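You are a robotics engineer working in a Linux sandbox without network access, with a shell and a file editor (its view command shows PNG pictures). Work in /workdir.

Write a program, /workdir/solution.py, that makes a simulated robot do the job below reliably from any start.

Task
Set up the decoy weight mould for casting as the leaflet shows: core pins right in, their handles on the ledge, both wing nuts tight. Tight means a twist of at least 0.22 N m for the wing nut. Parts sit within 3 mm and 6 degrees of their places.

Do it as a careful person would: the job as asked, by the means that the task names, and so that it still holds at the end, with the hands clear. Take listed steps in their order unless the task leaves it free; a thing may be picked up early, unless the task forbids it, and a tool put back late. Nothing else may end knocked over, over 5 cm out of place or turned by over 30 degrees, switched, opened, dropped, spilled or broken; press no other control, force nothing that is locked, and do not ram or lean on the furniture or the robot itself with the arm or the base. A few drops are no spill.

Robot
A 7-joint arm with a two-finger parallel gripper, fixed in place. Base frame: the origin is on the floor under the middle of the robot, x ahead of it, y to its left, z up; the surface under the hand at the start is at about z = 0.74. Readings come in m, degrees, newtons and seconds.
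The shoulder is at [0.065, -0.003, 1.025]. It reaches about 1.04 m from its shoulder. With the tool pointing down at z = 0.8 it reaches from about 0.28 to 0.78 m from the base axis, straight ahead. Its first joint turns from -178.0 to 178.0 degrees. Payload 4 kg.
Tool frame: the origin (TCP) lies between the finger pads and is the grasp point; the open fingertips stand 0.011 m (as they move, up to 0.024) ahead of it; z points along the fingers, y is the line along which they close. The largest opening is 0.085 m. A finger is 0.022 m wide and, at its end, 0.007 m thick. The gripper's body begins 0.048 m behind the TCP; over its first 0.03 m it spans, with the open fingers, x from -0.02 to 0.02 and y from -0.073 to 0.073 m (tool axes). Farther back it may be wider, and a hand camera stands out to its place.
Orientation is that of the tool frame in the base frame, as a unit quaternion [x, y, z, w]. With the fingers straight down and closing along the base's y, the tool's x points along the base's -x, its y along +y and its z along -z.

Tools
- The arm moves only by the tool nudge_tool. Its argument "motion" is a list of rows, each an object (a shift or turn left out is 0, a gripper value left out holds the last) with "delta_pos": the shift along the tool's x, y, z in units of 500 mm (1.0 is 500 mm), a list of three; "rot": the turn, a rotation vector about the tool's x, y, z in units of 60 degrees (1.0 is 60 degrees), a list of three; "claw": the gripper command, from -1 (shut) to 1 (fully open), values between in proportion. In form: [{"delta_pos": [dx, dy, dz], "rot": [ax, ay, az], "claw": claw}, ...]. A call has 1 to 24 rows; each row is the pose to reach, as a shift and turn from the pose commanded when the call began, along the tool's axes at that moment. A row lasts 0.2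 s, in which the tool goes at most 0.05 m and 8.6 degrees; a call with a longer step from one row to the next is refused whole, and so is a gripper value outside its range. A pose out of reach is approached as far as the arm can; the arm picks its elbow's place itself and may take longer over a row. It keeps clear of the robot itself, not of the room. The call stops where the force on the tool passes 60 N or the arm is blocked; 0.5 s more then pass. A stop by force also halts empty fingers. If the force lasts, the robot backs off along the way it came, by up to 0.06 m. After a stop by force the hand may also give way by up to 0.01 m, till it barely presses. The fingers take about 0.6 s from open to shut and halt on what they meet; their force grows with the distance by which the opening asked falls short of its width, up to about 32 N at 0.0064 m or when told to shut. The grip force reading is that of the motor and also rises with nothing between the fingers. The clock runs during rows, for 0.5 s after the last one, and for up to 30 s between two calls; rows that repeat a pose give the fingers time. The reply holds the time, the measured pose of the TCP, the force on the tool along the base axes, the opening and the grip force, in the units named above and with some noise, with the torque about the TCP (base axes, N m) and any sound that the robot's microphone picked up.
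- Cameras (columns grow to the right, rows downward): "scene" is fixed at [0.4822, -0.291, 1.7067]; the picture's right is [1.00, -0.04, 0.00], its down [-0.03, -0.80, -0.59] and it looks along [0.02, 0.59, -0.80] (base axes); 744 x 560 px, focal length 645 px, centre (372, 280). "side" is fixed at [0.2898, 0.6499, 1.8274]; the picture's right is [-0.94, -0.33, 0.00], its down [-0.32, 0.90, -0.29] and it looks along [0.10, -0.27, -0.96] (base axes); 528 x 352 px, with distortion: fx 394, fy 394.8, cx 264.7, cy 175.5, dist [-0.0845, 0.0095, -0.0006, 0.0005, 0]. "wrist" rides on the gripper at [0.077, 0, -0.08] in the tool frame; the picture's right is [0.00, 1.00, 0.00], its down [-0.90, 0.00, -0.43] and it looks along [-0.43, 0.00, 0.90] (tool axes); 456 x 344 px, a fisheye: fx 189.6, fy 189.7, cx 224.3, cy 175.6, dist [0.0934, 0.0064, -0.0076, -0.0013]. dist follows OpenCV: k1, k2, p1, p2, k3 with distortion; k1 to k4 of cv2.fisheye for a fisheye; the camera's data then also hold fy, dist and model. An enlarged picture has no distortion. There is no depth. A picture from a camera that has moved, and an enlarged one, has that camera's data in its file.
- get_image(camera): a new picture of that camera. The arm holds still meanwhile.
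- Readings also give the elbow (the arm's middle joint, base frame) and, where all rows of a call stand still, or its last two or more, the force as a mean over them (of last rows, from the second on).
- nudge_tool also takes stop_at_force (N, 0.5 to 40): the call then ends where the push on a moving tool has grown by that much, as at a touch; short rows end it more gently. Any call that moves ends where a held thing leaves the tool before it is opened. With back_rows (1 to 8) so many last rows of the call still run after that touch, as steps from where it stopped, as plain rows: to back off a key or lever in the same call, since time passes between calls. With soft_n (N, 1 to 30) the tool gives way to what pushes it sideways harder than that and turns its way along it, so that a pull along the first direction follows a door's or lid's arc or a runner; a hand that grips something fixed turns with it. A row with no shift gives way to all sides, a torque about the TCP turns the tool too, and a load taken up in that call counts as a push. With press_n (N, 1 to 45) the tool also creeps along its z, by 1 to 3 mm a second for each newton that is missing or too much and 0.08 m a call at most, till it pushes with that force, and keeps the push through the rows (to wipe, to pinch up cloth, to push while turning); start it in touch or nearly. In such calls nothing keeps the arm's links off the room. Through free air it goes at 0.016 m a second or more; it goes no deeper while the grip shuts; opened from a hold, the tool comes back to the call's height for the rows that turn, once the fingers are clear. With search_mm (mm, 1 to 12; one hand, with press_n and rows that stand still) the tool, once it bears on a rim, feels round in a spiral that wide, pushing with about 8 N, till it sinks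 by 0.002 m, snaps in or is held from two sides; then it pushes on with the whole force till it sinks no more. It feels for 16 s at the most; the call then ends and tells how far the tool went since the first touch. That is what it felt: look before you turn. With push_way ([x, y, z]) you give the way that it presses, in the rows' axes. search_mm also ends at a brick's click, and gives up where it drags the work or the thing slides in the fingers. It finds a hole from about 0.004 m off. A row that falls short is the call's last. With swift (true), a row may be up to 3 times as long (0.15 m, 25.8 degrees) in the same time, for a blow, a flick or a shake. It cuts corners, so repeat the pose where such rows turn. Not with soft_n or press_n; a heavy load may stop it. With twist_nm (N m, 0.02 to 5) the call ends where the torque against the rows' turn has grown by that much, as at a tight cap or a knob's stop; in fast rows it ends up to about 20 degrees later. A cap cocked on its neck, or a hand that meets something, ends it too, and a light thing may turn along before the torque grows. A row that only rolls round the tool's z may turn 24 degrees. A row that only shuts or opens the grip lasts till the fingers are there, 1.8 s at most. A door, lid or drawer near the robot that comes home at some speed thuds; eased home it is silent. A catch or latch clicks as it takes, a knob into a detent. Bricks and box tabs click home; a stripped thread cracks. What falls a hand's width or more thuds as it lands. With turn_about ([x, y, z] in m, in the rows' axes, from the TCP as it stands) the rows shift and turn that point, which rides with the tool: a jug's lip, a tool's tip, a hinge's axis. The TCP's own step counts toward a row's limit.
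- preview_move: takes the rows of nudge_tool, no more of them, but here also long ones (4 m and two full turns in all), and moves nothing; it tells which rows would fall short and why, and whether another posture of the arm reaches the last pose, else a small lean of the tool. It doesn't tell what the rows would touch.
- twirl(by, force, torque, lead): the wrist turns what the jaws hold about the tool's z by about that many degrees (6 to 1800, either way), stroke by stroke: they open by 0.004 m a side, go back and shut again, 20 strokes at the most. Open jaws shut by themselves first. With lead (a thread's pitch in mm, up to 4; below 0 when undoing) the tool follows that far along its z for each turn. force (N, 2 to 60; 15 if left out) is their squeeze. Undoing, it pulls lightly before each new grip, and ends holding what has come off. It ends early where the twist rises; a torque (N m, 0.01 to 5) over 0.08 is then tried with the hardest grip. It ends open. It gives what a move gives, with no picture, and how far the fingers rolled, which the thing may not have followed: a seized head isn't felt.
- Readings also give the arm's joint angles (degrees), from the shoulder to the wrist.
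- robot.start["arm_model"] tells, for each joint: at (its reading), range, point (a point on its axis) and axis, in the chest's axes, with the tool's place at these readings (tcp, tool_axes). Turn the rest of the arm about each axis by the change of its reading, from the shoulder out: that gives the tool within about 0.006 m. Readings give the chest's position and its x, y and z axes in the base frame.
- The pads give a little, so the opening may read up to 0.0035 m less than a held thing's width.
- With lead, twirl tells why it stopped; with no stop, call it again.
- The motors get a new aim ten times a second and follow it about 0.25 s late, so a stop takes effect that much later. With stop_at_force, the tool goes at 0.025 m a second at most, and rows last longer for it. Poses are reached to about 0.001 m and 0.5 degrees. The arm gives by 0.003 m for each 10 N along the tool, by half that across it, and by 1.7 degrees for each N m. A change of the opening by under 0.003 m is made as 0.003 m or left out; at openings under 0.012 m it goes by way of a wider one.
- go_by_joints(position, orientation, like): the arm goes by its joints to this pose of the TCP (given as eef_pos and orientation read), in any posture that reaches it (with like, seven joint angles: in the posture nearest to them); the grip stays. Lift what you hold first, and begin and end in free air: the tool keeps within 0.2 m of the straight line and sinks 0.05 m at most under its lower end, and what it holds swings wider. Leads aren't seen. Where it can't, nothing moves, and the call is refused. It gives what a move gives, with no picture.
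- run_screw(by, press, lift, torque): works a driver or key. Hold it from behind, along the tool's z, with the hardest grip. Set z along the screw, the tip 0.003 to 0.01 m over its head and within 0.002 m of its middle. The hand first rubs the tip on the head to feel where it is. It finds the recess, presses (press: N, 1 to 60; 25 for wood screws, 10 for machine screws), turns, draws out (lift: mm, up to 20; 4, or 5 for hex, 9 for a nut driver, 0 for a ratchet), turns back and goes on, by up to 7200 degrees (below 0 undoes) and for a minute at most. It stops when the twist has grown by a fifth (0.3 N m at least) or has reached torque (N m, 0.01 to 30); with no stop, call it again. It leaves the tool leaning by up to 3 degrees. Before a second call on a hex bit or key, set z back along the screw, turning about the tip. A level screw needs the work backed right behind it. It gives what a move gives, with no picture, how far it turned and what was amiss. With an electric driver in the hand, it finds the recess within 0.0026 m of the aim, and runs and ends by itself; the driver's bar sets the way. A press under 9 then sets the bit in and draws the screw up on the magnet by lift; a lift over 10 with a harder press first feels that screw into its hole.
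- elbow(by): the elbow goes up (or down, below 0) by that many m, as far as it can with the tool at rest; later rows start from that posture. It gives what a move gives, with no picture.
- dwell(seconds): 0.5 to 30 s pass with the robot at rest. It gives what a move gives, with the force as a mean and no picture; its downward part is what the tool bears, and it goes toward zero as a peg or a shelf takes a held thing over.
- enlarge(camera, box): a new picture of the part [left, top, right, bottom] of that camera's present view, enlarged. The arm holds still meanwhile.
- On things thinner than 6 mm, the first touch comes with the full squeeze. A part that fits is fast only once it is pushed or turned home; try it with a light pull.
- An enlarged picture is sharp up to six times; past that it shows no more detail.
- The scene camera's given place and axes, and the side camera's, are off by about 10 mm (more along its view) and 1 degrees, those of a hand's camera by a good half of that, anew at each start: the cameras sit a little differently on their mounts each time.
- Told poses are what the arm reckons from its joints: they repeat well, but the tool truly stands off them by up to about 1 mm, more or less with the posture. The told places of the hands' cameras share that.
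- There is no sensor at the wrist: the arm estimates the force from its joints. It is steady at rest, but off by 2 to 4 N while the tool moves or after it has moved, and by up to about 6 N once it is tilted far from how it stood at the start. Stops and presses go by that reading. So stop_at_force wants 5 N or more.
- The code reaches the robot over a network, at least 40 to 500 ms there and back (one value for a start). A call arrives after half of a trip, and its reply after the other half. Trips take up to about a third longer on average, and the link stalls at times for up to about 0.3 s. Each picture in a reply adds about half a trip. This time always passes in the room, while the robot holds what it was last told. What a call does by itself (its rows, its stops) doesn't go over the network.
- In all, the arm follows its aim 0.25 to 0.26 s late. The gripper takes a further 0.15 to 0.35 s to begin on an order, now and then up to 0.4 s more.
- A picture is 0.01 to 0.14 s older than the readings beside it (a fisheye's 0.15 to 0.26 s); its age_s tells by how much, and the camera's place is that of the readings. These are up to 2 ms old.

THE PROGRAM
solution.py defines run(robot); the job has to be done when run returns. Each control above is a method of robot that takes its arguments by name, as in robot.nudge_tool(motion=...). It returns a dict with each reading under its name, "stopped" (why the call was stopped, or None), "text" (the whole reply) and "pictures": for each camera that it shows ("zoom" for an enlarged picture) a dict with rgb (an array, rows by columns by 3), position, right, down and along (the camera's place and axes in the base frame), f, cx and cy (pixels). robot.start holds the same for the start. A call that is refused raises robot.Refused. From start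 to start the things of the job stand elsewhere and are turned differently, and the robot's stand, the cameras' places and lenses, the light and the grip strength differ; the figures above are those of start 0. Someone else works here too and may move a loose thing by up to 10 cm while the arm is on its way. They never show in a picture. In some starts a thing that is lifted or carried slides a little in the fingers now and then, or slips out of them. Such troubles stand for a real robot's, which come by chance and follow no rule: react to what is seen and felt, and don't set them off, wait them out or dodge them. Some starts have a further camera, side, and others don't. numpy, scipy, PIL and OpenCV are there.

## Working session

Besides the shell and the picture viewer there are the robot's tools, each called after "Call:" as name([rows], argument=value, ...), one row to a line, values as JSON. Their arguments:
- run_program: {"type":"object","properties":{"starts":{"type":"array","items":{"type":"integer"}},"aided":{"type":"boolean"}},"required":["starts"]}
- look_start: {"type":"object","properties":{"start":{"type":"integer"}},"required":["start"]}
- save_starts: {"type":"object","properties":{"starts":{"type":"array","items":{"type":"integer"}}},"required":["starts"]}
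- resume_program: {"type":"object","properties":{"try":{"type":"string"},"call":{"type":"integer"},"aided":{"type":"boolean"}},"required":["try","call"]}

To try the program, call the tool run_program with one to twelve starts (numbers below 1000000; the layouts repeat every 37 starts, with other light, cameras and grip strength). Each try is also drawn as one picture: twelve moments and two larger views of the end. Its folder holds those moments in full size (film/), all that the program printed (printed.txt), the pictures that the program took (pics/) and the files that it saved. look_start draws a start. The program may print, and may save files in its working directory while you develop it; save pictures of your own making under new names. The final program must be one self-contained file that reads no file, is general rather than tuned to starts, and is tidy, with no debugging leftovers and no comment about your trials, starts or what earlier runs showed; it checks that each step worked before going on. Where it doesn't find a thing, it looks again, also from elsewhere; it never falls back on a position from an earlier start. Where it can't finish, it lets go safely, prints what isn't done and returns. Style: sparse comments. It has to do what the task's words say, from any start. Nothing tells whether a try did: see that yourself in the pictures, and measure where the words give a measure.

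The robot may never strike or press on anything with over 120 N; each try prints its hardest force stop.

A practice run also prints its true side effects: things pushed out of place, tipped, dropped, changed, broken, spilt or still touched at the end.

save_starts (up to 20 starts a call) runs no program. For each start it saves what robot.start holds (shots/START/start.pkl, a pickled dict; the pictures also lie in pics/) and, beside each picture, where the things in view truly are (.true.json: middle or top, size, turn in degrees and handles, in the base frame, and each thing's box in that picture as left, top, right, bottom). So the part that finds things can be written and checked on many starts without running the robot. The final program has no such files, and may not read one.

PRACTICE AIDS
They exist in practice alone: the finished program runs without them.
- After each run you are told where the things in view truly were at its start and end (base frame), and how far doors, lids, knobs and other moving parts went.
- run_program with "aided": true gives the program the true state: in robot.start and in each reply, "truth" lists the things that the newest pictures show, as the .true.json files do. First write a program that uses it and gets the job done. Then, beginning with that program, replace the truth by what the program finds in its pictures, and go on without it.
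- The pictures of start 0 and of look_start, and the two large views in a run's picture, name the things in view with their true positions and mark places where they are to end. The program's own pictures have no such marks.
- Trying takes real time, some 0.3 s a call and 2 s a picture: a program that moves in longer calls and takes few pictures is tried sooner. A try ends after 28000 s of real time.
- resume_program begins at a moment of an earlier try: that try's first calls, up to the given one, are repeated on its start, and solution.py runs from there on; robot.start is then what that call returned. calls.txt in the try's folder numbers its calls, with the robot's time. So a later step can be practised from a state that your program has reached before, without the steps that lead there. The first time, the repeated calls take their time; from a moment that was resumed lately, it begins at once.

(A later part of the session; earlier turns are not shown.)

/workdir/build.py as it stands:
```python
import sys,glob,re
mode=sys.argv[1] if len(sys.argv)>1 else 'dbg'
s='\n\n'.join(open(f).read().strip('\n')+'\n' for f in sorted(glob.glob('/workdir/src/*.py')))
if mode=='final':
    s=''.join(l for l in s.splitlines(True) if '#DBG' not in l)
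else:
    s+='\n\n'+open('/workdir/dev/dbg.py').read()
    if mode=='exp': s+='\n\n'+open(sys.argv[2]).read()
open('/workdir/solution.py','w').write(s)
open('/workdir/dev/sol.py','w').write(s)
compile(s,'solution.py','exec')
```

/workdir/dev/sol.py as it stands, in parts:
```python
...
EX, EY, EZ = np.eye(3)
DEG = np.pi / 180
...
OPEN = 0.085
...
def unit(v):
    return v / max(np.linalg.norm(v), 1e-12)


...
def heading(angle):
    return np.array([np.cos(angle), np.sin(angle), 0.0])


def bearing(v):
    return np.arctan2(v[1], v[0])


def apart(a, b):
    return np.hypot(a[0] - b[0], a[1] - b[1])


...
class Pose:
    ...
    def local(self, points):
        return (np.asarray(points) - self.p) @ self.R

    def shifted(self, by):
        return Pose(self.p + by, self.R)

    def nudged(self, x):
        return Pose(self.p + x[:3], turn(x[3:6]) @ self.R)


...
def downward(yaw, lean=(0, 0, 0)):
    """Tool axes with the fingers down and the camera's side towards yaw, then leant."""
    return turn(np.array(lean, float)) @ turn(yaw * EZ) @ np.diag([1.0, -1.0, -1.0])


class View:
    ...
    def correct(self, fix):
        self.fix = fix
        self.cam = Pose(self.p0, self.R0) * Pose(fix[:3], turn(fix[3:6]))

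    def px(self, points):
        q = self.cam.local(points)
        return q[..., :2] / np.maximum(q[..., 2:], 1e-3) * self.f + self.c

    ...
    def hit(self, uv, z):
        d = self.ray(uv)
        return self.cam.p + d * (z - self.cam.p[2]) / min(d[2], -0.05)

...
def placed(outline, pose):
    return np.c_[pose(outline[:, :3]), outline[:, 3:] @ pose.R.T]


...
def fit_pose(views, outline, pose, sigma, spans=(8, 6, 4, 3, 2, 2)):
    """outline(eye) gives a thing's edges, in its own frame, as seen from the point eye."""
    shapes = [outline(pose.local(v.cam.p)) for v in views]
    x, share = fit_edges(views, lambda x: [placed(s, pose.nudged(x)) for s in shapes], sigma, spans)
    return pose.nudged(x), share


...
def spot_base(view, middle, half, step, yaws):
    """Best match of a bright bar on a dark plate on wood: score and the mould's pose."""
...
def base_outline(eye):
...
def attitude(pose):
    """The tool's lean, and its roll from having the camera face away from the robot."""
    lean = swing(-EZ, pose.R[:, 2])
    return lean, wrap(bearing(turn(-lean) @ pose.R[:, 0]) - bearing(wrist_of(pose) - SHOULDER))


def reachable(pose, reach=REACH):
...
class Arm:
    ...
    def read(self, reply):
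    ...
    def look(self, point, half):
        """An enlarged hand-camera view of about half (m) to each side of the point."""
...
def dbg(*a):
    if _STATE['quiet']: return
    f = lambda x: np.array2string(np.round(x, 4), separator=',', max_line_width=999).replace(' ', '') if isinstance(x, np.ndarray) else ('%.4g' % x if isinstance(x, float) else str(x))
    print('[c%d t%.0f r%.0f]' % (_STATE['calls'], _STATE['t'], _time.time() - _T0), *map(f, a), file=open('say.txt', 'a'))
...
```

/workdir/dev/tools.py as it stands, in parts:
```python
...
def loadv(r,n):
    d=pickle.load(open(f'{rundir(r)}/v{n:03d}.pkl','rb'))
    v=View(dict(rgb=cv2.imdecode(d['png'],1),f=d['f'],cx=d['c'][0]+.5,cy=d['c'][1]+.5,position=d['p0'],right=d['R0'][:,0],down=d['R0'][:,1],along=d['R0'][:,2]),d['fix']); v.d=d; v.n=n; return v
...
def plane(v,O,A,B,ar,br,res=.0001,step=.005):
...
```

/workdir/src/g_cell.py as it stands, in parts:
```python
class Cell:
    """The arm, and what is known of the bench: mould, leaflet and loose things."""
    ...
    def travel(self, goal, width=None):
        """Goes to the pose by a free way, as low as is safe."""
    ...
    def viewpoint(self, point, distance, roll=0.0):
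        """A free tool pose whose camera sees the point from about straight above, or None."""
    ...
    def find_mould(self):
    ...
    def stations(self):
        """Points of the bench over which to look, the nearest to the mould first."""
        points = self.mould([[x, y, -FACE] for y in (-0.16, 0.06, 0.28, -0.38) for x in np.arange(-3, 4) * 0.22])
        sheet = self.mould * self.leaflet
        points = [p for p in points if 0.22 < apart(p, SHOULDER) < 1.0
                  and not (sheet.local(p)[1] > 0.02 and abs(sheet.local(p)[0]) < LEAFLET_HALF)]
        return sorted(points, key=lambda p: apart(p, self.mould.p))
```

```bash
cd /workdir; cat src/c_base.py src/d_arm.py src/e_room.py
```

```text
def tones(view):
    """Log brightness and two log colour ratios of a view."""
    r, g, b = cv2.split(np.log(cv2.GaussianBlur(view.rgb.astype(np.float32), (0, 0), 0.7) + 8))
    return cv2.merge([(r + g) / 2, r - g, g - b])


def rectangle(size, step, yaw, x0, x1, y0, y1):
    x, y = np.meshgrid(*[(np.arange(size) - size // 2) * step] * 2)
    u, v = x * np.cos(yaw) + y * np.sin(yaw), y * np.cos(yaw) - x * np.sin(yaw)
    inner = np.minimum(np.minimum(u - x0, x1 - u), np.minimum(v - y0, y1 - v))
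    return np.clip(inner / step + 0.5, 0, 1).astype(np.float32)


def spot_base(view, middle, half, step, yaws):
    """Best match of a bright bar on a dark plate on wood: score and the mould's pose."""
    plan = Plan(view, middle, half, step)
    tone = plan.of(tones(view))
    light, warm = tone[..., 0], tone[..., 1] + tone[..., 2]
    size, best = 2 * int(0.17 / step) + 1, (-np.inf, None)
    for yaw in yaws:
        bar = rectangle(size, step, yaw, -0.105, 0.105, -0.026, 0.026)
        plate = rectangle(size, step, yaw, -0.13, 0.13, -0.072, 0.041)
        around = rectangle(size, step, yaw, -0.145, 0.145, -0.087, 0.056)
        bar, plate, around = (m / m.sum() for m in (bar, plate - bar, around - plate))

        def mean(image, mask):
            return cv2.filter2D(image, -1, mask)

        score = np.minimum(mean(light, bar - plate), mean(light, around - plate) + 0.2)
        score = np.minimum(score, np.minimum(mean(warm, around - plate), mean(warm, around - bar))) + 0.3 * score
        score[mean(plan.seen.astype(np.float32), plate) < 0.8] = -9
        _, top, _, (column, row) = cv2.minMaxLoc(score)
        if top > best[0]:
            best = top, flat(plan.point(column, row), yaw)
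    return best


def base_outline(eye):
    edges = [arc(hole, 0.0051, 24) for hole in PIN_HOLES] + [arc(s + STUD_TOP * EZ, 0.003, 16) for s in STUDS]
    for s in (-1, 1):
        edges += [arc([s * 0.119, y, -0.0165], 0.00435, 12) for y in (-0.061, 0.033)]
        edges += [arc(c, s * 0.011, 8, -1.1, 1.1, 0.017) for c in CAVITIES]
        if s * eye[0] < 0.09:
            edges += [segment([s * 0.1046, -0.023, 0], [s * 0.1046, 0.023, 0], 10),
                      segment([s * 0.13, -0.068, -0.0194], [s * 0.13, 0.037, -0.0194], 10)]
        if s * eye[1] < 0.015:
            edges += [segment([-0.1, s * 0.0257, 0], [0.1, s * 0.0257, 0], 30)]
    return np.vstack(edges)


def pads_outline(width):
    tip, edges = fingertip(width), []
    for s in (-1, 1):
        y0, y1, z0, z1 = s * (width / 2 + 0.0015), s * (width / 2 + 0.00657), tip - 0.03755, tip - 0.0035
        edges += [segment([0.011, y, z0 + 0.001], [0.011, y, z1 - 0.001], 16) for y in (y0, y1)]
        edges += [segment([0.011, y0, z], [0.011, y1, z], 8)[1:-1] for z in (z0, z1)]
    return np.vstack(edges)


LEAFLET_HALF, LEAFLET_SLANT = 0.21, 0.297 * np.array([0, np.sin(30 * DEG), np.cos(30 * DEG)])


def spot_leaflet(view, mould):
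    """The pose of the middle of the leaflet's foot, from its white margin."""
    tone = tones(view)
    white = cv2.GaussianBlur(np.clip(tone[..., 0] - tone[..., 1] - np.abs(tone[..., 2]), 4, 6), (0, 0), 1)

    def rim(inset):
        low, high = inset / 0.297 * LEAFLET_SLANT, 0.7 * LEAFLET_SLANT
        x = (LEAFLET_HALF - inset) * EX
        return np.vstack([segment(low - x, low + x, 16), segment(low - x, high - x, 7), segment(low + x, high + x, 7)])

    x, y = np.meshgrid(np.arange(-0.3, 0.3, 0.008), np.arange(0.06, 0.42, 0.006))
    feet = mould(np.c_[x.ravel(), y.ravel(), np.full(x.size, -FACE)])
    best = -np.inf, None
    for yaw in bearing(mould.R[:, 0]) + np.arange(-45, 46, 2) * DEG:
        inner, outer = (view.sample(white, view.px(feet[:, None] + flat([0, 0, 0], yaw)(rim(d)[:, :3])))
                        for d in (0.008, -0.008))
        score = np.minimum(inner - outer, 0.8).mean(1)
        if score.max() > best[0]:
            best = score.max(), flat(feet[score.argmax()], yaw)
    pose, _ = fit_pose([view], lambda eye: rim(0), best[1], [0.01, 0.01, 0, 0, 0, 0.03], (5, 4, 3, 2))
    return best[0], pose


def leaflet_boxes(foot):
    sheet = Pose(LEAFLET_SLANT / 2, turn(-30 * DEG * EX)) * Pose([0, 0.03, 0])
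    return [Box(foot * sheet, [LEAFLET_HALF + 0.005, 0.034, 0.152]),
            Box(foot * Pose([0, 0.11, 0]), [LEAFLET_HALF + 0.005, 0.11, 0.005])]
def fingertip(width):
    """How far the fingertips stand ahead of the TCP at this opening."""
    return np.sqrt(0.05715 ** 2 - (width / 2 - 0.0052) ** 2) - 0.0331


def wrist_of(pose):
    return pose.p - HAND * pose.R[:, 2]


def attitude(pose):
    """The tool's lean, and its roll from having the camera face away from the robot."""
    lean = swing(-EZ, pose.R[:, 2])
    return lean, wrap(bearing(turn(-lean) @ pose.R[:, 0]) - bearing(wrist_of(pose) - SHOULDER))


def reachable(pose, reach=REACH):
    out = wrist_of(pose) - SHOULDER
    d = np.linalg.norm(out)
    if not 0.255 < d < reach or np.hypot(*out[:2]) < 0.17:
        return False
    droop = np.arccos((d * d + FOREARM ** 2 - UPPER_ARM ** 2) / (2 * d * FOREARM))
    forearm = turn(droop * unit(np.cross(EZ, out))) @ out / d
    return forearm @ pose.R[:, 2] > np.cos(112 * DEG)


class Arm:
    """Motion and pictures. Poses are in the frame in which the hand camera's place is told."""

    def __init__(self, robot):
        self.robot = robot
        self.lens = robot.start['pictures']['wrist']
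        self.fix = np.zeros(6)
        self.bias, self.offsets = np.zeros(3), []
        self.read(robot.start)
        self.claw = 1.0 if self.width > 0.08 else -1.0
        self.note(View(self.lens))

    def read(self, reply):
        self.reply = reply
        self.pose = Pose(np.array(reply['eef_pos']) - self.bias, Rotation.from_quat(reply['orientation']).as_matrix())
        self.width = reply['gripper_width']
        self.force = np.array(reply.get('mean force', reply['wrist_force']))
        self.stopped = reply['stopped']
        _STATE['t'] = reply['t']  #DBG
        return reply

    def note(self, view):
        self.offsets.append(np.array(self.reply['eef_pos']) - view.tool.p)
        self.bias = np.median(self.offsets, 0)
        self.pose = view.tool

    def call(self, name, **arguments):
        _STATE['calls'] += 1  #DBG
        return getattr(self.robot, name)(**arguments)

    def rows(self, poses, **options):
        """Runs through the poses; gives False if the arm was stopped."""
        origin = self.pose
        for first in range(0, len(poses), 24):
            steps = [origin.inv() * pose for pose in poses[first:first + 24]]
            motion = [{'delta_pos': (s.p / 0.5).tolist(), 'rot': (rotvec(s.R) / (60 * DEG)).tolist(),
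                       'claw': self.claw} for s in steps]
            self.read(self.call('nudge_tool', motion=motion, **options))
            origin = poses[first + len(steps) - 1]
            dbg('rows', len(steps), options or '', 'to', origin.p, 'err', np.round((self.pose.p - origin.p) * 1e3, 1), np.round(rotvec(self.pose.R @ origin.R.T) / DEG, 1), 'F', self.force, 'T', np.array(self.reply['ft_torque']), 'w', self.width, 'q', np.round(self.reply['joint angles']).astype(int)[[2, 3, 5, 6]], self.stopped or '', [l for l in self.reply['text'].split('\n') if not l.startswith(('t:', 'eef', 'orient', 'wrist_f', 'ft_', 'grip', 'joint', 'elbow', 'chest', 'mean', 'stopped'))] or '')  #DBG
            if self.stopped:
                return False
        return True

    def line(self, goal, step=0.04, rest=0, **options):
        start, spin = self.pose, rotvec(goal.R @ self.pose.R.T)
        n = int(max(np.linalg.norm(goal.p - start.p) / step, np.linalg.norm(spin) / (8 * DEG))) + 1
        poses = [start.nudged(np.r_[goal.p - start.p, spin] * (i + 1) / n) for i in range(n)]
        return self.rows(poses + [goal] * rest, **options)

    def set_claw(self, width):
        self.claw = float(np.clip(2 * width / OPEN - 1, -1, 1))

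    def grip(self, width):
        self.set_claw(width)
        self.rows([self.pose] * 3)

    def picture(self, camera, box):
        box = [int(round(float(b))) for b in box]
        return self.call('enlarge', camera=camera, box=box)['pictures']['zoom']

    def look(self, point, half):
        """An enlarged hand-camera view of about half (m) to each side of the point."""
        q = (self.pose * Pose(CAM_AT, CAM_AXES) * Pose(self.fix[:3], turn(self.fix[3:]))).local(point)
        angle = np.arctan2(np.hypot(*q[:2]), q[2])
        radius = angle * (1 + sum(k * angle ** (2 * i + 2) for i, k in enumerate(self.lens['dist'])))
        centre = np.array([self.lens['cx'], self.lens['cy']]) + self.lens['f'] * radius * unit(q[:2])
        size = np.array(self.lens['rgb'].shape[1::-1])
        side = np.clip(self.lens['f'] * np.arctan2(half, np.linalg.norm(q)), 34, 150)
        centre = np.clip(centre, side, size - side)
        view = View(self.picture('wrist', np.r_[centre - side, centre + side]), self.fix)
        self.note(view)
        dbg_view(view, point=np.array(point), half=half, width=self.width)  #DBG
        return view
class Box:
    def __init__(self, pose, half):
        self.pose, self.half = pose, np.array(half)

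    def distance(self, points):
        d = np.abs(self.pose.local(points)) - self.half
        return np.linalg.norm(np.maximum(d, 0), axis=-1) + np.minimum(d.max(-1), 0)


def hand_balls(width):
    """Spheres (x, y, z, radius) that fill the hand at this opening."""
    tip, y = fingertip(width), width / 2
    balls = [(0, 0, -0.075, 0.027), (-0.038, 0, -0.125, 0.024), (0.08, 0, -0.095, 0.027), (0, 0, -HAND, 0.06)]
    balls += [(0, 0, z, 0.04) for z in (-0.11, -0.15, -0.19, -0.24)]
    for s in (-1, 1):
        balls += [(x, s * (y + 0.0033), tip - z, 0.0033) for x in (-0.0078, 0, 0.0078) for z in (0.0033, 0.009)]
        balls += [(x, s * (y + 0.006), tip - z, 0.006) for x in (-0.006, 0, 0.006) for z in (0.015, 0.025, 0.035)]
        balls += [(x, s * (y + 0.018), tip - 0.052, 0.014) for x in (-0.006, 0.006)]
        balls += [(0, s * 0.052, -0.065, 0.021), (0.058, s * 0.025, -0.16, 0.028)]
    return np.array(balls)


def clearance(poses, balls, boxes, floor=-1.0):
    points = np.stack([pose(balls[:, :3]) for pose in poses])
    gap = points[..., 2] - floor
    for box in boxes:
        gap = np.minimum(gap, box.distance(points))
    return float((gap - balls[:, 3]).min())


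def within_reach(pose):
    """The pose, moved towards or away from the robot just as far as the arm needs."""
    out = wrist_of(pose) - SHOULDER
    r = np.hypot(*out[:2])
    limits = np.sqrt(np.maximum(np.array([0.265, REACH + 0.002]) ** 2 - out[2] ** 2, 0.18 ** 2))
    return pose.shifted((np.clip(r, *limits) - r) * heading(bearing(out)))


def route(start, goal, roll, height, bow):
    """Rows up to the height, round the robot with an inward bow, and down to the goal."""
    (lean0, _), (lean1, roll1) = attitude(start), attitude(goal)
    a, b = start.p - SHOULDER, goal.p - SHOULDER
    yaw0 = bearing(wrist_of(start) - SHOULDER) + roll
    yaw1 = yaw0 + roll1 - roll + wrap(bearing(wrist_of(goal) - SHOULDER) - bearing(wrist_of(start) - SHOULDER))
    low = [max(height, pose.p[2]) for pose in (start, goal)]

    def across(t):
        r = np.hypot(*a[:2]) * (1 - t) + np.hypot(*b[:2]) * t - bow * np.sin(np.pi * t) ** 0.5
        p = SHOULDER + r * heading(bearing(a) + t * wrap(bearing(b) - bearing(a)))
        p[2] = low[0] + t * (low[1] - low[0])
        return within_reach(Pose(p, downward(yaw0 + t * (yaw1 - yaw0), lean0 + t * (lean1 - lean0))))

    def between(first, last, n):
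        way = np.r_[last.p - first.p, rotvec(last.R @ first.R.T)]
        return [first.nudged(way * (i + 1) / n) for i in range(n)]

    def rows_for(first, last, step=0.04):
        return max(np.linalg.norm(last.p - first.p) / step, np.linalg.norm(rotvec(last.R @ first.R.T)) / (8 * DEG))

    t = np.linspace(0, 1, 25)
    samples = [across(x) for x in t]
    cost = np.cumsum([0] + [rows_for(p, q) + 1e-6 for p, q in zip(samples, samples[1:])])
    n = int(cost[-1] * 1.05) + 1
    corners = [across(x) for x in np.interp(np.linspace(0, cost[-1], n + 1), cost, t)] + [goal]
    poses = []
    for i, corner in enumerate(corners):
        last = poses[-1] if poses else start
        upright = i in (0, len(corners) - 1)
        count = rows_for(last, corner, 0.025 if upright else 0.042)
        if not upright or count > 0.1 or i:
            poses += between(last, corner, int(count) + 1)
    return poses
```

```bash
cd /workdir; cat src/g_cell.py dev/e2.py dev/dbg.py dev/tools.py mont.py
```

```text
class Cell:
    """The arm, and what is known of the bench: mould, leaflet and loose things."""

    def __init__(self, robot):
        self.arm = Arm(robot)
        self.bench = BENCH
        self.mould = self.leaflet = None
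        self.things = []
        self.load = np.zeros((0, 4))

    def boxes(self, but=None):
        boxes = [] if self.leaflet is None else leaflet_boxes(self.mould * self.leaflet)
        if self.mould is not None:
            boxes += [Box(self.mould * Pose([0, -0.0155, -0.022]), [0.13, 0.0565, 0.004]),
                      Box(self.mould * Pose([0, 0, -0.009]), [0.105, 0.026, 0.009]),
                      Box(self.mould * Pose([0, -0.0465, -0.013]), [0.066, 0.0195, 0.005])]
            boxes += [Box(self.mould * Pose(s + STUD_TOP / 2 * EZ), [0.004, 0.004, STUD_TOP / 2]) for s in STUDS]
        return boxes + [box for thing in self.things if thing is not but for box in thing.boxes()]

    def travel(self, goal, width=None):
        """Goes to the pose by a free way, as low as is safe."""
        arm, boxes = self.arm, self.boxes()
        balls = np.vstack([hand_balls(w) for w in {arm.width, width or arm.width}] + [self.load])
        lean, roll = attitude(arm.pose)
        joint = arm.reply['joint angles'][6] * DEG
        roll = joint + wrap(roll - joint)
        ends = [arm.pose, goal]
        margin = min(0.012, min(clearance([pose], balls, boxes) for pose in ends) - 0.002)
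        under = max(pose.p[2] - (pose(balls[:, :3])[:, 2] - balls[:, 3]).min() for pose in ends)
        best = -np.inf, None
        for rise, bow in sorted(itertools.product((0, 0.02, 0.04, 0.07, 0.12), (0, 0.05, 0.1, 0.18, 0.28)), key=sum):
            poses = route(arm.pose, goal, roll, self.bench + 0.046 + under + rise, bow)
            fine = poses + [a.nudged(np.r_[b.p - a.p, rotvec(b.R @ a.R.T)] * t)
                            for a, b in zip([arm.pose] + poses, poses) for t in (1 / 3, 2 / 3)]
            gap = clearance(fine, balls, boxes, self.bench)
            best = max(best, (gap, poses), key=lambda pair: pair[0])
            if gap >= margin:
                break
        dbg('travel gap', best[0], 'rise', rise, 'bow', bow)  #DBG
        if width is not None:
            arm.set_claw(width)
        if not arm.rows(best[1] + [goal]):
            raise Trouble('the arm was stopped on its way')

    def viewpoint(self, point, distance, roll=0.0):
        """A free tool pose whose camera sees the point from about straight above, or None."""
        out, boxes = bearing(point - SHOULDER), self.boxes()
        balls = np.vstack([hand_balls(OPEN), self.load])
        sight = CAM_AT + distance * np.array([-np.sin(12 * DEG), 0, np.cos(12 * DEG)])
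        options = itertools.product((0, 6, 12, 18, 24, 32, 40, 50, 60, -10, -20), (0, 30, -30, 60, -60, 90, -90))
        for lean, extra in sorted(options, key=lambda o: abs(o[0]) + abs(o[1]) / 2):
            R = downward(out + roll + extra * DEG, lean * DEG * np.cross(heading(out), EZ))
            pose = Pose(point - R @ sight, R)
            if (reachable(pose, REACH - 0.005) and abs(attitude(pose)[1]) < 160 * DEG
                    and clearance([pose], balls, boxes, self.bench + 0.025) > 0.015):
                return pose
        return None

    def view(self, point, distance, half, roll=0.0, width=None):
        pose = self.viewpoint(point, distance, roll)
        if pose is None:
            return None
        self.travel(pose, width)
        return self.arm.look(point, half)

    def raise_elbow(self):
        """Takes the plain elbow-up posture, with the camera facing away from the robot."""
        arm = self.arm
        out = bearing(arm.pose.p - SHOULDER)
        goal = Pose(SHOULDER * [1, 1, 0] + 0.42 * heading(out) + (BENCH + 0.3) * EZ, downward(out))
        arm.read(arm.call('go_by_joints', position=goal.p.tolist(), like=[out / DEG, 15, 0, 85, 0, 80, 0],
                          orientation=Rotation.from_matrix(goal.R).as_quat().tolist()))

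    def glimpses(self):
        """Wide views in which to seek the mould: by the fixed camera, then by the hand's from high up."""
        arm = self.arm
        height, width = arm.robot.start['pictures']['scene']['rgb'].shape[:2]
        yield View(arm.picture('scene', [0, 0, width, height]))
        start = bearing(arm.pose.p - SHOULDER)
        for step in (0, -35, 35, -70, 70):
            out = heading(start + step * DEG)
            self.travel(Pose(SHOULDER + 0.45 * out + 0.05 * EZ, downward(bearing(out), 20 * DEG * np.cross(out, EZ))))
            yield arm.look(SHOULDER * [1, 1, 0] + 0.62 * out + BENCH * EZ, 0.4)

    def find_mould(self):
        self.raise_elbow()
        for view in self.glimpses():
            score, self.mould = spot_base(view, [0.3, 0, BENCH + FACE], 0.75, 0.005, np.arange(0, 360, 7.5) * DEG)
            dbg('base', score, self.mould.p)  #DBG
            if score < 0.3:
                continue
            self.mould, _ = fit_pose([view], base_outline, self.mould, [0.005, 0.005, 0, 0, 0, 0.08], (4, 3, 2, 2))
            score, foot = spot_leaflet(view, self.mould)
            self.leaflet = self.mould.inv() * foot if score > 0.2 else flat([0, 0.14, -FACE])
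            dbg('leaflet', score, self.leaflet.p, bearing(self.leaflet.R[:, 0]) / DEG)  #DBG
            if self.calibrate():
                return
        raise Trouble('the mould was not found')

    def calibrate(self):
        """Finds the mould's pose and the hand camera's error from views of the mould and of the finger pads."""
        arm, views, found = self.arm, [], []
        for distance, roll in ((0.24, 0), (0.19, -80), (0.19, 80), (0.17, 0)):
            view = self.view(self.mould.p, distance, 0.15 if not views else 0.125, roll * DEG, OPEN)
            if view is None:
                continue
            yaws = bearing(self.mould.R[:, 0]) + np.arange(-9, 10, 1.5) * DEG
            score, pose = spot_base(view, self.mould.p, 0.21, 0.002, yaws)
            pose, share = fit_pose([view], base_outline, pose, [0.004, 0.004, 0.006, 0.01, 0.01, 0.02], (10, 8, 6, 4, 3, 2))
            dbg('base view', score, share, pose.p)  #DBG
            if score > 0.25 and share > 0.5:
                views.append(view)
                found.append(view.px(pose(base_outline(EZ)[:, :3])))
                self.mould = flat([*pose.p[:2], BENCH + FACE], bearing(pose.R[:, 0]))
            elif not views:
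                return False
        if len(views) < 3:
            return False
        sigma = np.array([0.005] * 3 + [0.01] * 3 + [0.02, 0.02, 0.002, 0.001, 0.001, 0.05])

        def misfit(x):
            for v in views:
                v.correct(x[:6])
            points = self.mould.nudged(x[6:])(base_outline(EZ)[::8, :3])
            return np.concatenate([x / sigma] + [(v.px(points) - uv[::8]).ravel() for v, uv in zip(views, found)])

        x = least_squares(misfit, np.zeros(12), x_scale=sigma).x
        dbg('first fix', x * 1e3)  #DBG
        arm.fix = x[:6]
        self.travel(self.viewpoint(self.mould.p - 0.1 * self.mould.R[:, 1], 0.2), 0.026)
        arm.grip(0.026)
        hand = arm.look(arm.pose([0.011, 0, 0.003]), 0.03)
        pads = placed(pads_outline(arm.width), hand.tool)
        shapes = [base_outline(self.mould.local(v.cam.p)) for v in views]

        def outlines(x):
            for v in views + [hand]:
                v.correct(x[:6])
            return [placed(s, self.mould.nudged(x[6:])) for s in shapes] + [pads]

        tries = []
        for rise in (0, -0.0015, 0.0015, -0.003, 0.003):
            start = x + np.r_[-rise * CAM_AXES[2], 0, 0, 0, 0, 0, rise, 0, 0, 0]
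            y, _ = fit_edges(views + [hand], outlines, sigma, (6, 4, 3, 2, 2), start)
            offset, strength = hand.seek(*traced(hand, pads), 3)
            tries.append((np.mean((np.abs(offset) < 1.5) & (strength > 3)), y))
            dbg('fix', tries[-1][0], y * 1e3)  #DBG
            if tries[-1][0] > 0.8:
                break
        share, y = max(tries, key=lambda pair: pair[0])
        x = y if share > 0.5 else x
        arm.fix, self.mould = x[:6], self.mould.nudged(x[6:])
        self.bench = self.mould.p[2] - FACE
        return True

    def stations(self):
        """Points of the bench over which to look, the nearest to the mould first."""
        points = self.mould([[x, y, -FACE] for y in (-0.16, 0.06, 0.28, -0.38) for x in np.arange(-3, 4) * 0.22])
        sheet = self.mould * self.leaflet
        points = [p for p in points if 0.22 < apart(p, SHOULDER) < 1.0
                  and not (sheet.local(p)[1] > 0.02 and abs(sheet.local(p)[0]) < LEAFLET_HALF)]
        return sorted(points, key=lambda p: apart(p, self.mould.p))
def run(robot):
    c=Cell(robot); c.find_mould()
    _pk.dump(dict(truth=robot.start.get('truth'),mould=(c.mould.p,c.mould.R),fix=c.arm.fix,leaflet=(c.leaflet.p,c.leaflet.R)),open('info.pkl','wb'))
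    P=[p for p in c.stations() if c.mould.local(p)[1]>-.3 and abs(c.mould.local(p)[0])<.5]
    while P:
        p=min(P,key=lambda p:apart(p,c.arm.pose.p)); P=[q for q in P if q is not p]
        c.view(p,.3,.15,0,OPEN)
    T=robot.start['truth']
    for name in ('guide pin','wing nut','brass collar','pouring cup','core pin','mould top'):
        for t in [t for t in T if t['name']==name][:2 if name in('guide pin','wing nut') else 1]+[t for t in T if t['name']==name and t['tilt']]:
            p=np.array(t['centre']); v=c.view(p,.17,.12 if name=='mould top' else .07,0,OPEN)
import pickle as _pk, time as _time
_T0 = _time.time()
_STATE = dict(n=0, calls=0, t=0, quiet=False)
def dbg(*a):
    if _STATE['quiet']: return
    f = lambda x: np.array2string(np.round(x, 4), separator=',', max_line_width=999).replace(' ', '') if isinstance(x, np.ndarray) else ('%.4g' % x if isinstance(x, float) else str(x))
    print('[c%d t%.0f r%.0f]' % (_STATE['calls'], _STATE['t'], _time.time() - _T0), *map(f, a), file=open('say.txt', 'a'))
def dbg_view(v, tag='', **k):
    _STATE['n'] += 1
    v.n = _STATE['n']
    ok, jpg = cv2.imencode('.png', v.rgb)
    _pk.dump(dict(png=jpg, f=v.f, c=v.c, p0=v.p0, R0=v.R0, fix=v.fix, tag=tag, calls=_STATE['calls'], **k), open('v%03d.pkl' % v.n, 'wb'))
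import sys,glob,pickle; sys.path[:0]=['/workdir/dev','/workdir']
from sol import *
import sol, mont
sol._STATE['quiet']=True
def rundir(r):
    if r is None: return sorted(glob.glob('/workdir/runs/*'))[-1]
    a=str(r).split(':'); return sorted(glob.glob(f'/workdir/runs/{int(a[0]):03d}_start'+(a[1] if len(a)>1 else '*')))[0]
def loadv(r,n):
    d=pickle.load(open(f'{rundir(r)}/v{n:03d}.pkl','rb'))
    v=View(dict(rgb=cv2.imdecode(d['png'],1),f=d['f'],cx=d['c'][0]+.5,cy=d['c'][1]+.5,position=d['p0'],right=d['R0'][:,0],down=d['R0'][:,1],along=d['R0'][:,2]),d['fix']); v.d=d; v.n=n; return v
def nviews(r): return len(glob.glob(rundir(r)+'/v*.pkl'))
def dots(v,P,im=None,col=(0,255,0)):
    im=v.rgb.copy() if im is None else im
    for u in v.px(np.array(P)[:,:3]):
        if np.abs(u).max()<3000: cv2.circle(im,tuple(np.round(u*8).astype(int)),7,col,-1,cv2.LINE_AA,3)
    return im
def plane(v,O,A,B,ar,br,res=.0001,step=.005):
    a=np.arange(*ar,res); b=np.arange(*br,res)[::-1]
    P=O+a[None,:,None]*A+b[:,None,None]*B; uv=v.px(P).astype(np.float32)
    im=cv2.remap(v.rgb,uv[...,0],uv[...,1],cv2.INTER_CUBIC); im=(255*(im/255.)**.7).astype(np.uint8)
    for t in np.arange(np.ceil(ar[0]/step),ar[1]/step):
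        x=int(round((t*step-ar[0])/res)); im[::4,min(x,im.shape[1]-1)]=(0,255,255); cv2.putText(im,'%g'%round(t*step*1e3),(x+1,10),0,.35,(0,255,0))
    for t in np.arange(np.ceil(br[0]/step),br[1]/step):
        y=len(b)-1-int(round((t*step-br[0])/res)); im[y,::4]=(0,255,255); cv2.putText(im,'%g'%round(t*step*1e3),(0,y-1),0,.35,(0,255,0))
    return im
if __name__=='__main__':
    r=sys.argv[1]; ids=[]
    for a in sys.argv[3:]:
        ids+=list(range(int(a.split('-')[0]),int(a.split('-')[-1])+1))
    cols=int(sys.argv[2]); mont.mont([loadv(r,i).rgb for i in ids],'/workdir/m1.png',cols,min(456,1600//cols),labels=[str(i) for i in ids])
import sys,numpy as np
from PIL import Image,ImageDraw
def mont(files,out,cols=3,w=600,labels=None):
    ims=[Image.open(f).convert('RGB') if isinstance(f,str) else Image.fromarray(f) for f in files]
    h=int(w*ims[0].size[1]/ims[0].size[0])
    rows=(len(ims)+cols-1)//cols
    M=Image.new('RGB',(cols*w,rows*h))
    for i,im in enumerate(ims):
        im=im.resize((w,h),Image.LANCZOS)
        l=labels[i] if labels else (files[i][-24:] if isinstance(files[i],str) else str(i))
        ImageDraw.Draw(im).text((3,3),l,fill=(0,255,255))
        M.paste(im,((i%cols)*w,(i//cols)*h))
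    M.save(out)
if __name__=='__main__':
    mont(sys.argv[4:],sys.argv[1],int(sys.argv[2]),int(sys.argv[3]))
```

View /workdir/start0/pics/000_scene.png

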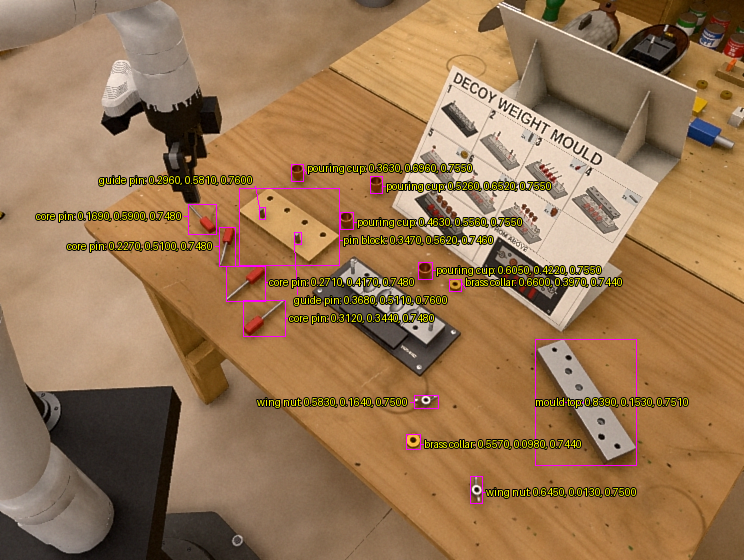

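```bash
cd /workdir; python3 dev/tools.py 6:8 5 6-27; ls runs/006_start8 | tr '\n' ' '; python3 -c "
import pickle
d=pickle.load(open('runs/006_start8/info.pkl','rb'))
for t in d['truth']: print({k:v for k,v in t.items() if k not in ('box','boxes')})
print(d['mould'],d['fix'],d['leaflet'])
" | cut -c1-260 | head -40
```

```text
calls.txt film film.png info.pkl pics printed.txt say.txt solution.py v001.pkl v002.pkl v003.pkl v004.pkl v005.pkl v006.pkl v007.pkl v008.pkl v009.pkl v010.pkl v011.pkl v012.pkl v013.pkl v014.pkl v015.pkl v016.pkl v017.pkl v018.pkl v019.pkl v020.pkl v021.pkl v022.pkl v023.pkl v024.pkl v025.pkl v026.pkl {'name': 'guide pin', 'centre': [0.369, 0.521, 0.76], 'size': [0.01, 0.01, 0.032], 'yaw': -65.0, 'tilt': 0, 'foot_top_z': [0.744, 0.776]}
{'name': 'guide pin', 'centre': [0.662, 0.328, 0.756], 'size': [0.01, 0.01, 0.032], 'yaw': -177.0, 'tilt': 0, 'foot_top_z': [0.74, 0.772]}
{'name': 'core pin', 'centre': [0.279, 0.412, 0.748], 'size': [0.016, 0.091, 0.016], 'yaw': 97.0, 'tilt': 0, 'foot_top_z': [0.74, 0.756]}
{'name': 'pouring cup', 'centre': [0.506, 0.168, 0.755], 'size': [0.026, 0.026, 0.03], 'yaw': -47.0, 'tilt': 0, 'foot_top_z': [0.74, 0.77]}
{'name': 'core pin', 'centre': [0.32, 0.339, 0.748], 'size': [0.016, 0.091, 0.016], 'yaw': -56.0, 'tilt': 0, 'foot_top_z': [0.74, 0.756]}
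{'name': 'pouring cup', 'centre': [0.511, 0.437, 0.751], 'size': [0.026, 0.026, 0.03], 'yaw': -63.0, 'tilt': 84, 'foot_top_z': [0.734, 0.769]}
{'name': 'core pin', 'centre': [0.352, 0.298, 0.748], 'size': [0.016, 0.091, 0.016], 'yaw': -42.0, 'tilt': 0, 'foot_top_z': [0.74, 0.756]}
{'name': 'pouring cup', 'centre': [0.417, 0.205, 0.755], 'size': [0.026, 0.026, 0.03], 'yaw': 119.0, 'tilt': 0, 'foot_top_z': [0.74, 0.77]}
{'name': 'core pin', 'centre': [0.392, 0.266, 0.748], 'size': [0.016, 0.091, 0.016], 'yaw': -42.0, 'tilt': 0, 'foot_top_z': [0.74, 0.756]}
{'name': 'pouring cup', 'centre': [0.621, 0.438, 0.755], 'size': [0.026, 0.026, 0.03], 'yaw': -161.0, 'tilt': 0, 'foot_top_z': [0.74, 0.77]}
{'name': 'mould top', 'centre': [0.964, 0.046, 0.751], 'size': [0.21, 0.052, 0.022], 'yaw': -91.0, 'tilt': 0, 'foot_top_z': [0.74, 0.762]}
{'name': 'brass collar', 'centre': [0.764, 0.066, 0.744], 'size': [0.022, 0.022, 0.008], 'yaw': 146.0, 'tilt': 0, 'foot_top_z': [0.74, 0.748]}
{'name': 'brass collar', 'centre': [0.761, 0.293, 0.744], 'size': [0.022, 0.022, 0.008], 'yaw': 22.0, 'tilt': 0, 'foot_top_z': [0.74, 0.748]}
{'name': 'wing nut', 'centre': [0.742, 0.014, 0.75], 'size': [0.04, 0.017, 0.02], 'yaw': -120.0, 'tilt': 0, 'foot_top_z': [0.74, 0.76]}
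{'name': 'wing nut', 'centre': [0.751, -0.136, 0.75], 'size': [0.04, 0.017, 0.02], 'yaw': -52.0, 'tilt': 0, 'foot_top_z': [0.74, 0.76]}
(array([0.64213687, 0.24765747, 0.76574745]), array([[ 7.08485664e-01,  7.05725179e-01, -1.86957788e-04],
       [-7.05725146e-01,  7.08485688e-01,  2.17281751e-04],
       [ 2.85798120e-04, -2.20001930e-05,  9.99999959e-01]])) [-0.00314756 -0.00015476 -0.00619212 -0.0051742   0.00414306 -0.0018678 ] (array([ 0.01286655,  0.2050488 , -0.026     ]), array([[ 0.99636418,  0.08519639,  0.        ],
       [-0.08519639,  0.99636418,  0.        ],
       [ 0.        ,  0.        ,  1.        ]]))Traceback (most recent call last):
  File "/workdir/dev/tools.py", line 30, in <module>
    cols=int(sys.argv[2]); mont.mont([loadv(r,i).rgb for i in ids],'/workdir/m1.png',cols,min(456,1600//cols),labels=[str(i) for i in ids])
                                      ~~~~~^^^^^
  File "/workdir/dev/tools.py", line 9, in loadv
    d=pickle.load(open(f'{rundir(r)}/v{n:03d}.pkl','rb'))
                  ~~~~^^^^^^^^^^^^^^^^^^^^^^^^^^^^^^^^^^
FileNotFoundError: [Errno 2] No such file or directory: '/workdir/runs/006_start8/v027.pkl'
```

View /workdir/m1.png

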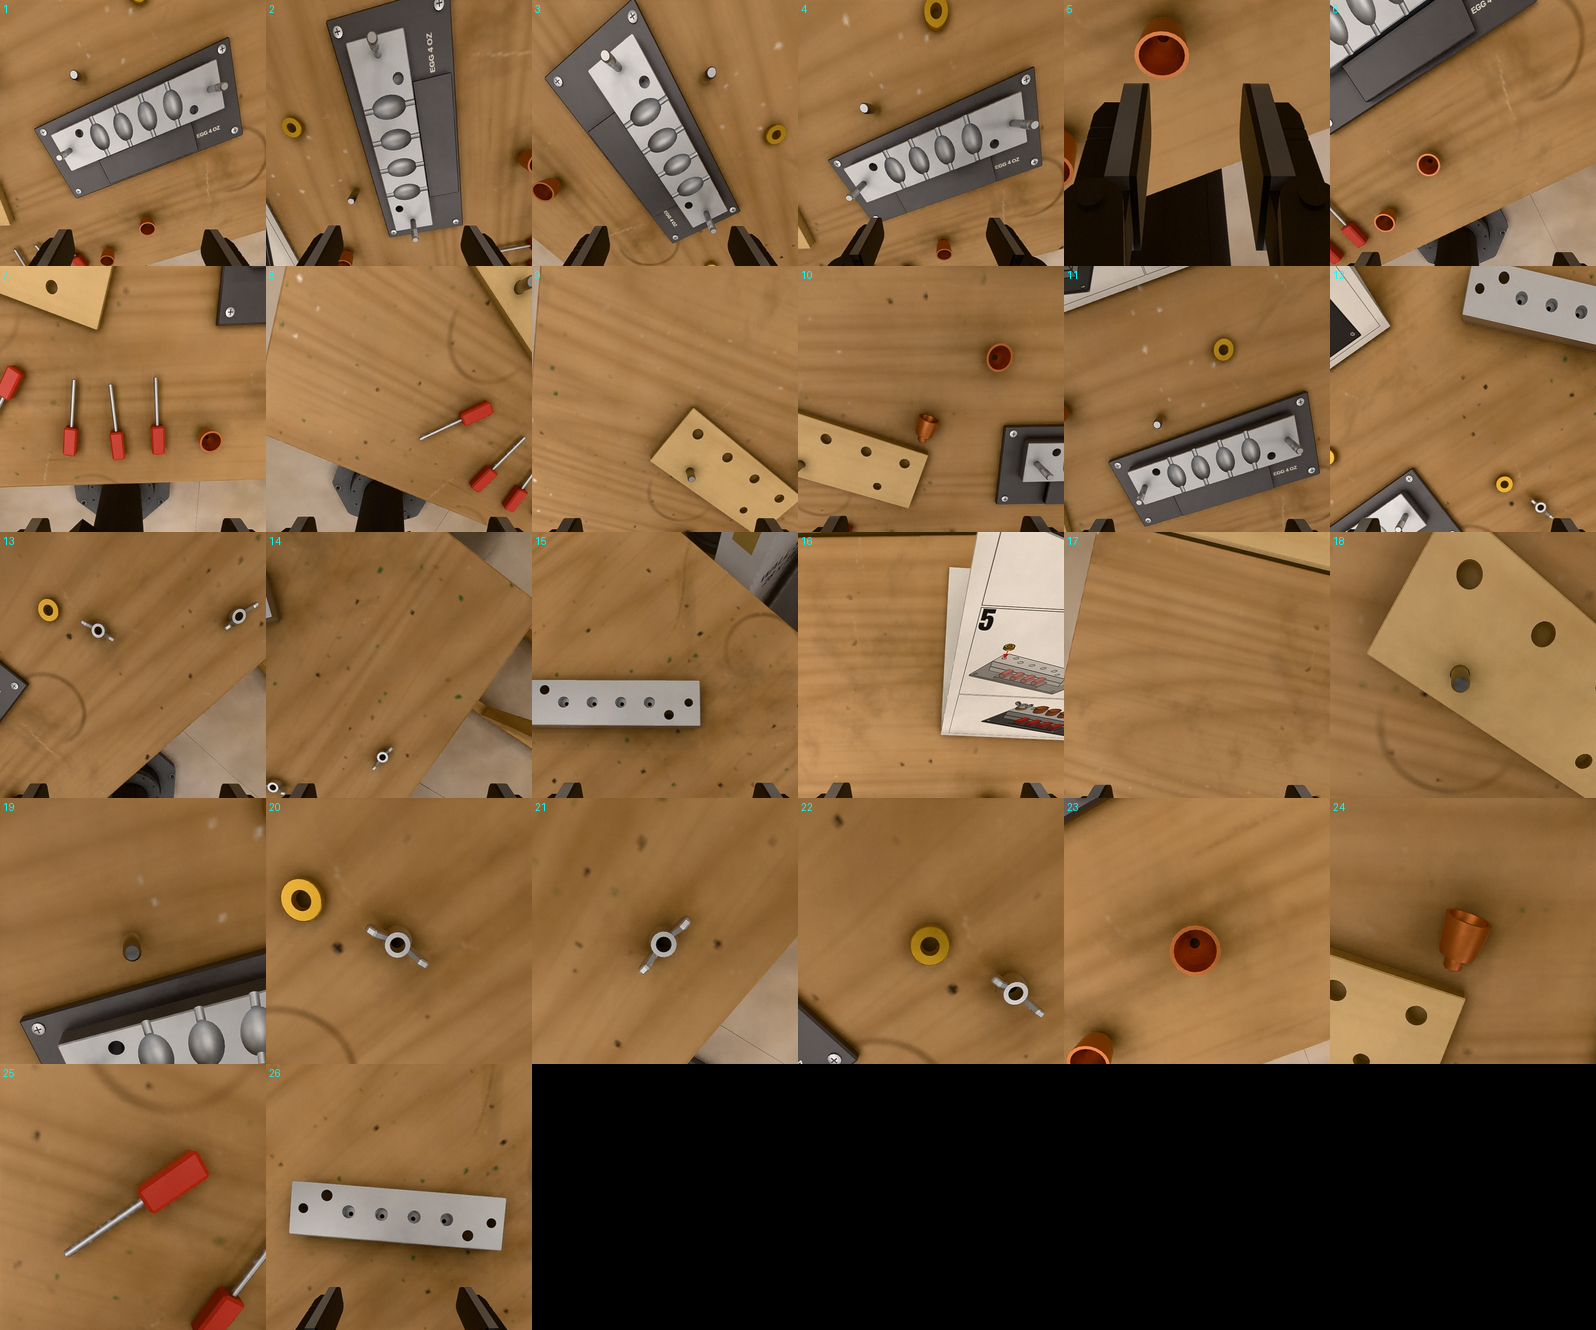

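```bash
cd /workdir; cat > dev/m5.py <<'E'
from tools import *
v=loadv('6:8',24)
c=np.array([0.511,0.437,0.751])
# axis direction guess
for a in (0,):
    uvm=np.array([232,205.]); uvs=np.array([212,290.])
    pm=v.hit(uvm,0.753); ps=v.hit(uvs,0.750); ax=unit(pm-ps); print(pm,ps,ax, v.cam.p)
    side=unit(np.cross(ax,v.cam.p-c))
    im1=plane(v,c,side,ax,(-.02,.02),(-.022,.022),.00006,.002)
v=loadv('6:8',26)
c=np.array([0.964,0.046,0.762]); X=heading(-91*DEG); Y=heading(-1*DEG)
im2=plane(v,c,X,Y,(0,.115),(-.03,.03),.0001,.005)
H=max(im1.shape[0],im2.shape[0]); 
M=np.zeros((H,im1.shape[1]+im2.shape[1],3),np.uint8); M[:im1.shape[0],:im1.shape[1]]=im1; M[:im2.shape[0],im1.shape[1]:]=im2
cv2.imwrite('/workdir/m1.png',M[...,::-1])
E
cd dev; python3 m5.py
```

```text
[0.52211521 0.44506742 0.753     ] [0.49741918 0.42987121 0.75      ] [0.84715733 0.52128108 0.10291013] [0.53559986 0.46643567 0.92290386]
```

View /workdir/m1.png

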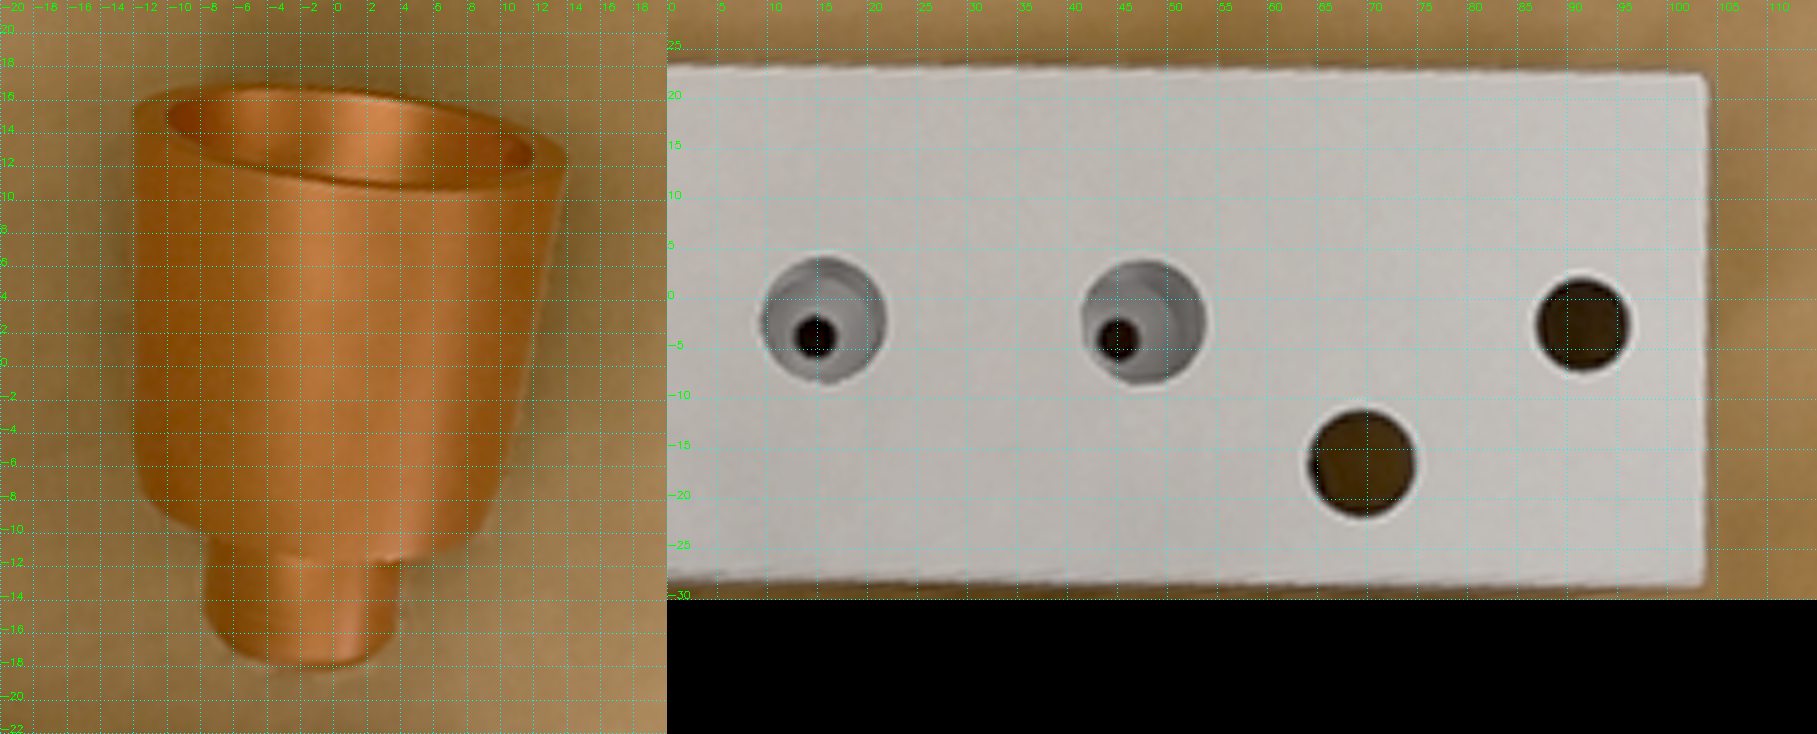

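```bash
cd /workdir
python3 - <<'E'
s=open('src/g_cell.py').read()
a=s.index("        arm, views, found = self.arm, [], []")
b=s.index("        self.travel(self.viewpoint(self.mould.p - 0.1")
s=s[:a]+'''        arm, guess, views, found = self.arm, self.mould, [], []
        sigma = np.array([0.005] * 3 + [0.01] * 3 + [0.05, 0.05, 0.002, 0.001, 0.001, 0.1])
        marks = base_outline(EZ)[::8, :3]

        def misfit(x):
            for v in views:
                v.correct(x[:6])
            points = guess.nudged(x[6:])(marks)
            return np.concatenate([x / sigma] + [(v.px(points) - uv).ravel() for v, uv in zip(views, found)])

        for distance, roll in ((0.25, 0), (0.19, -80), (0.19, 80), (0.17, 0)):
            view = self.view(self.mould.p, distance, 0.16 if not views else 0.125, roll * DEG, OPEN)
            if view is None:
                continue
            yaws = bearing(self.mould.R[:, 0]) + np.arange(-9, 10, 1.5) * DEG
            score, pose = spot_base(view, self.mould.p, 0.22, 0.002, yaws)
            fits = [fit_pose([view], base_outline, start, [0.004, 0.004, 0.006, 0.01, 0.01, 0.02], (10, 8, 6, 4, 3, 2))
                    for start in (pose, self.mould, pose.shifted(0.005 * EZ), pose.shifted(-0.005 * EZ))]
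            pose, share = max(fits, key=lambda fit: fit[1])
            dbg('base view', score, [round(f[1], 2) for f in fits], pose.p)  #DBG
            if score > 0.25 and share > 0.5:
                views.append(view)
                found.append(view.px(pose(marks)))
                x = least_squares(misfit, np.zeros(12), x_scale=sigma).x
                arm.fix, self.mould = x[:6], guess.nudged(x[6:])
            elif not views:
                return False
        if len(views) < 3:
            return False
        dbg('first fix', x * 1e3)  #DBG
'''+s[b:]
s=s.replace("return [placed(s, self.mould.nudged(x[6:])) for s in shapes] + [pads]","return [placed(s, guess.nudged(x[6:])) for s in shapes] + [pads]")
s=s.replace("arm.fix, self.mould = x[:6], self.mould.nudged(x[6:])\n        self.bench","arm.fix, self.mould = x[:6], guess.nudged(x[6:])\n        self.bench")
open('src/g_cell.py','w').write(s)
E
cat > dev/e2.py <<'E'
def run(robot):
    c=Cell(robot); c.find_mould()
    _pk.dump(dict(truth=robot.start.get('truth'),mould=(c.mould.p,c.mould.R),fix=c.arm.fix,leaflet=(c.leaflet.p,c.leaflet.R)),open('info.pkl','wb'))
    P=[p for p in c.stations() if c.mould.local(p)[1]>-.3 and abs(c.mould.local(p)[0])<.5]
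    while P:
        p=min(P,key=lambda p:apart(p,c.arm.pose.p)); P=[q for q in P if q is not p]
        c.view(p,.3,.15,0,OPEN)
    T=robot.start['truth']
    for name in ('guide pin','wing nut','brass collar','pouring cup','core pin','mould top'):
        for t in [t for t in T if t['name']==name][:2 if name in('guide pin','wing nut') else 1]+[t for t in T if t['name']==name and t['tilt']]:
            p=np.array(t['centre']); v=c.view(p,.17,.12 if name=='mould top' else .07,0,OPEN)
            if name=='wing nut':
                for d in (90,-90):
                    R=downward(t['yaw']*DEG+d*DEG); g=Pose(p+.035*EZ,R)
                    if reachable(g) and abs(attitude(g)[1])<2.5:
                        c.travel(g); c.arm.look(p,.03); break
E
python3 build.py exp dev/e2.py
```

```text
(no output)
```

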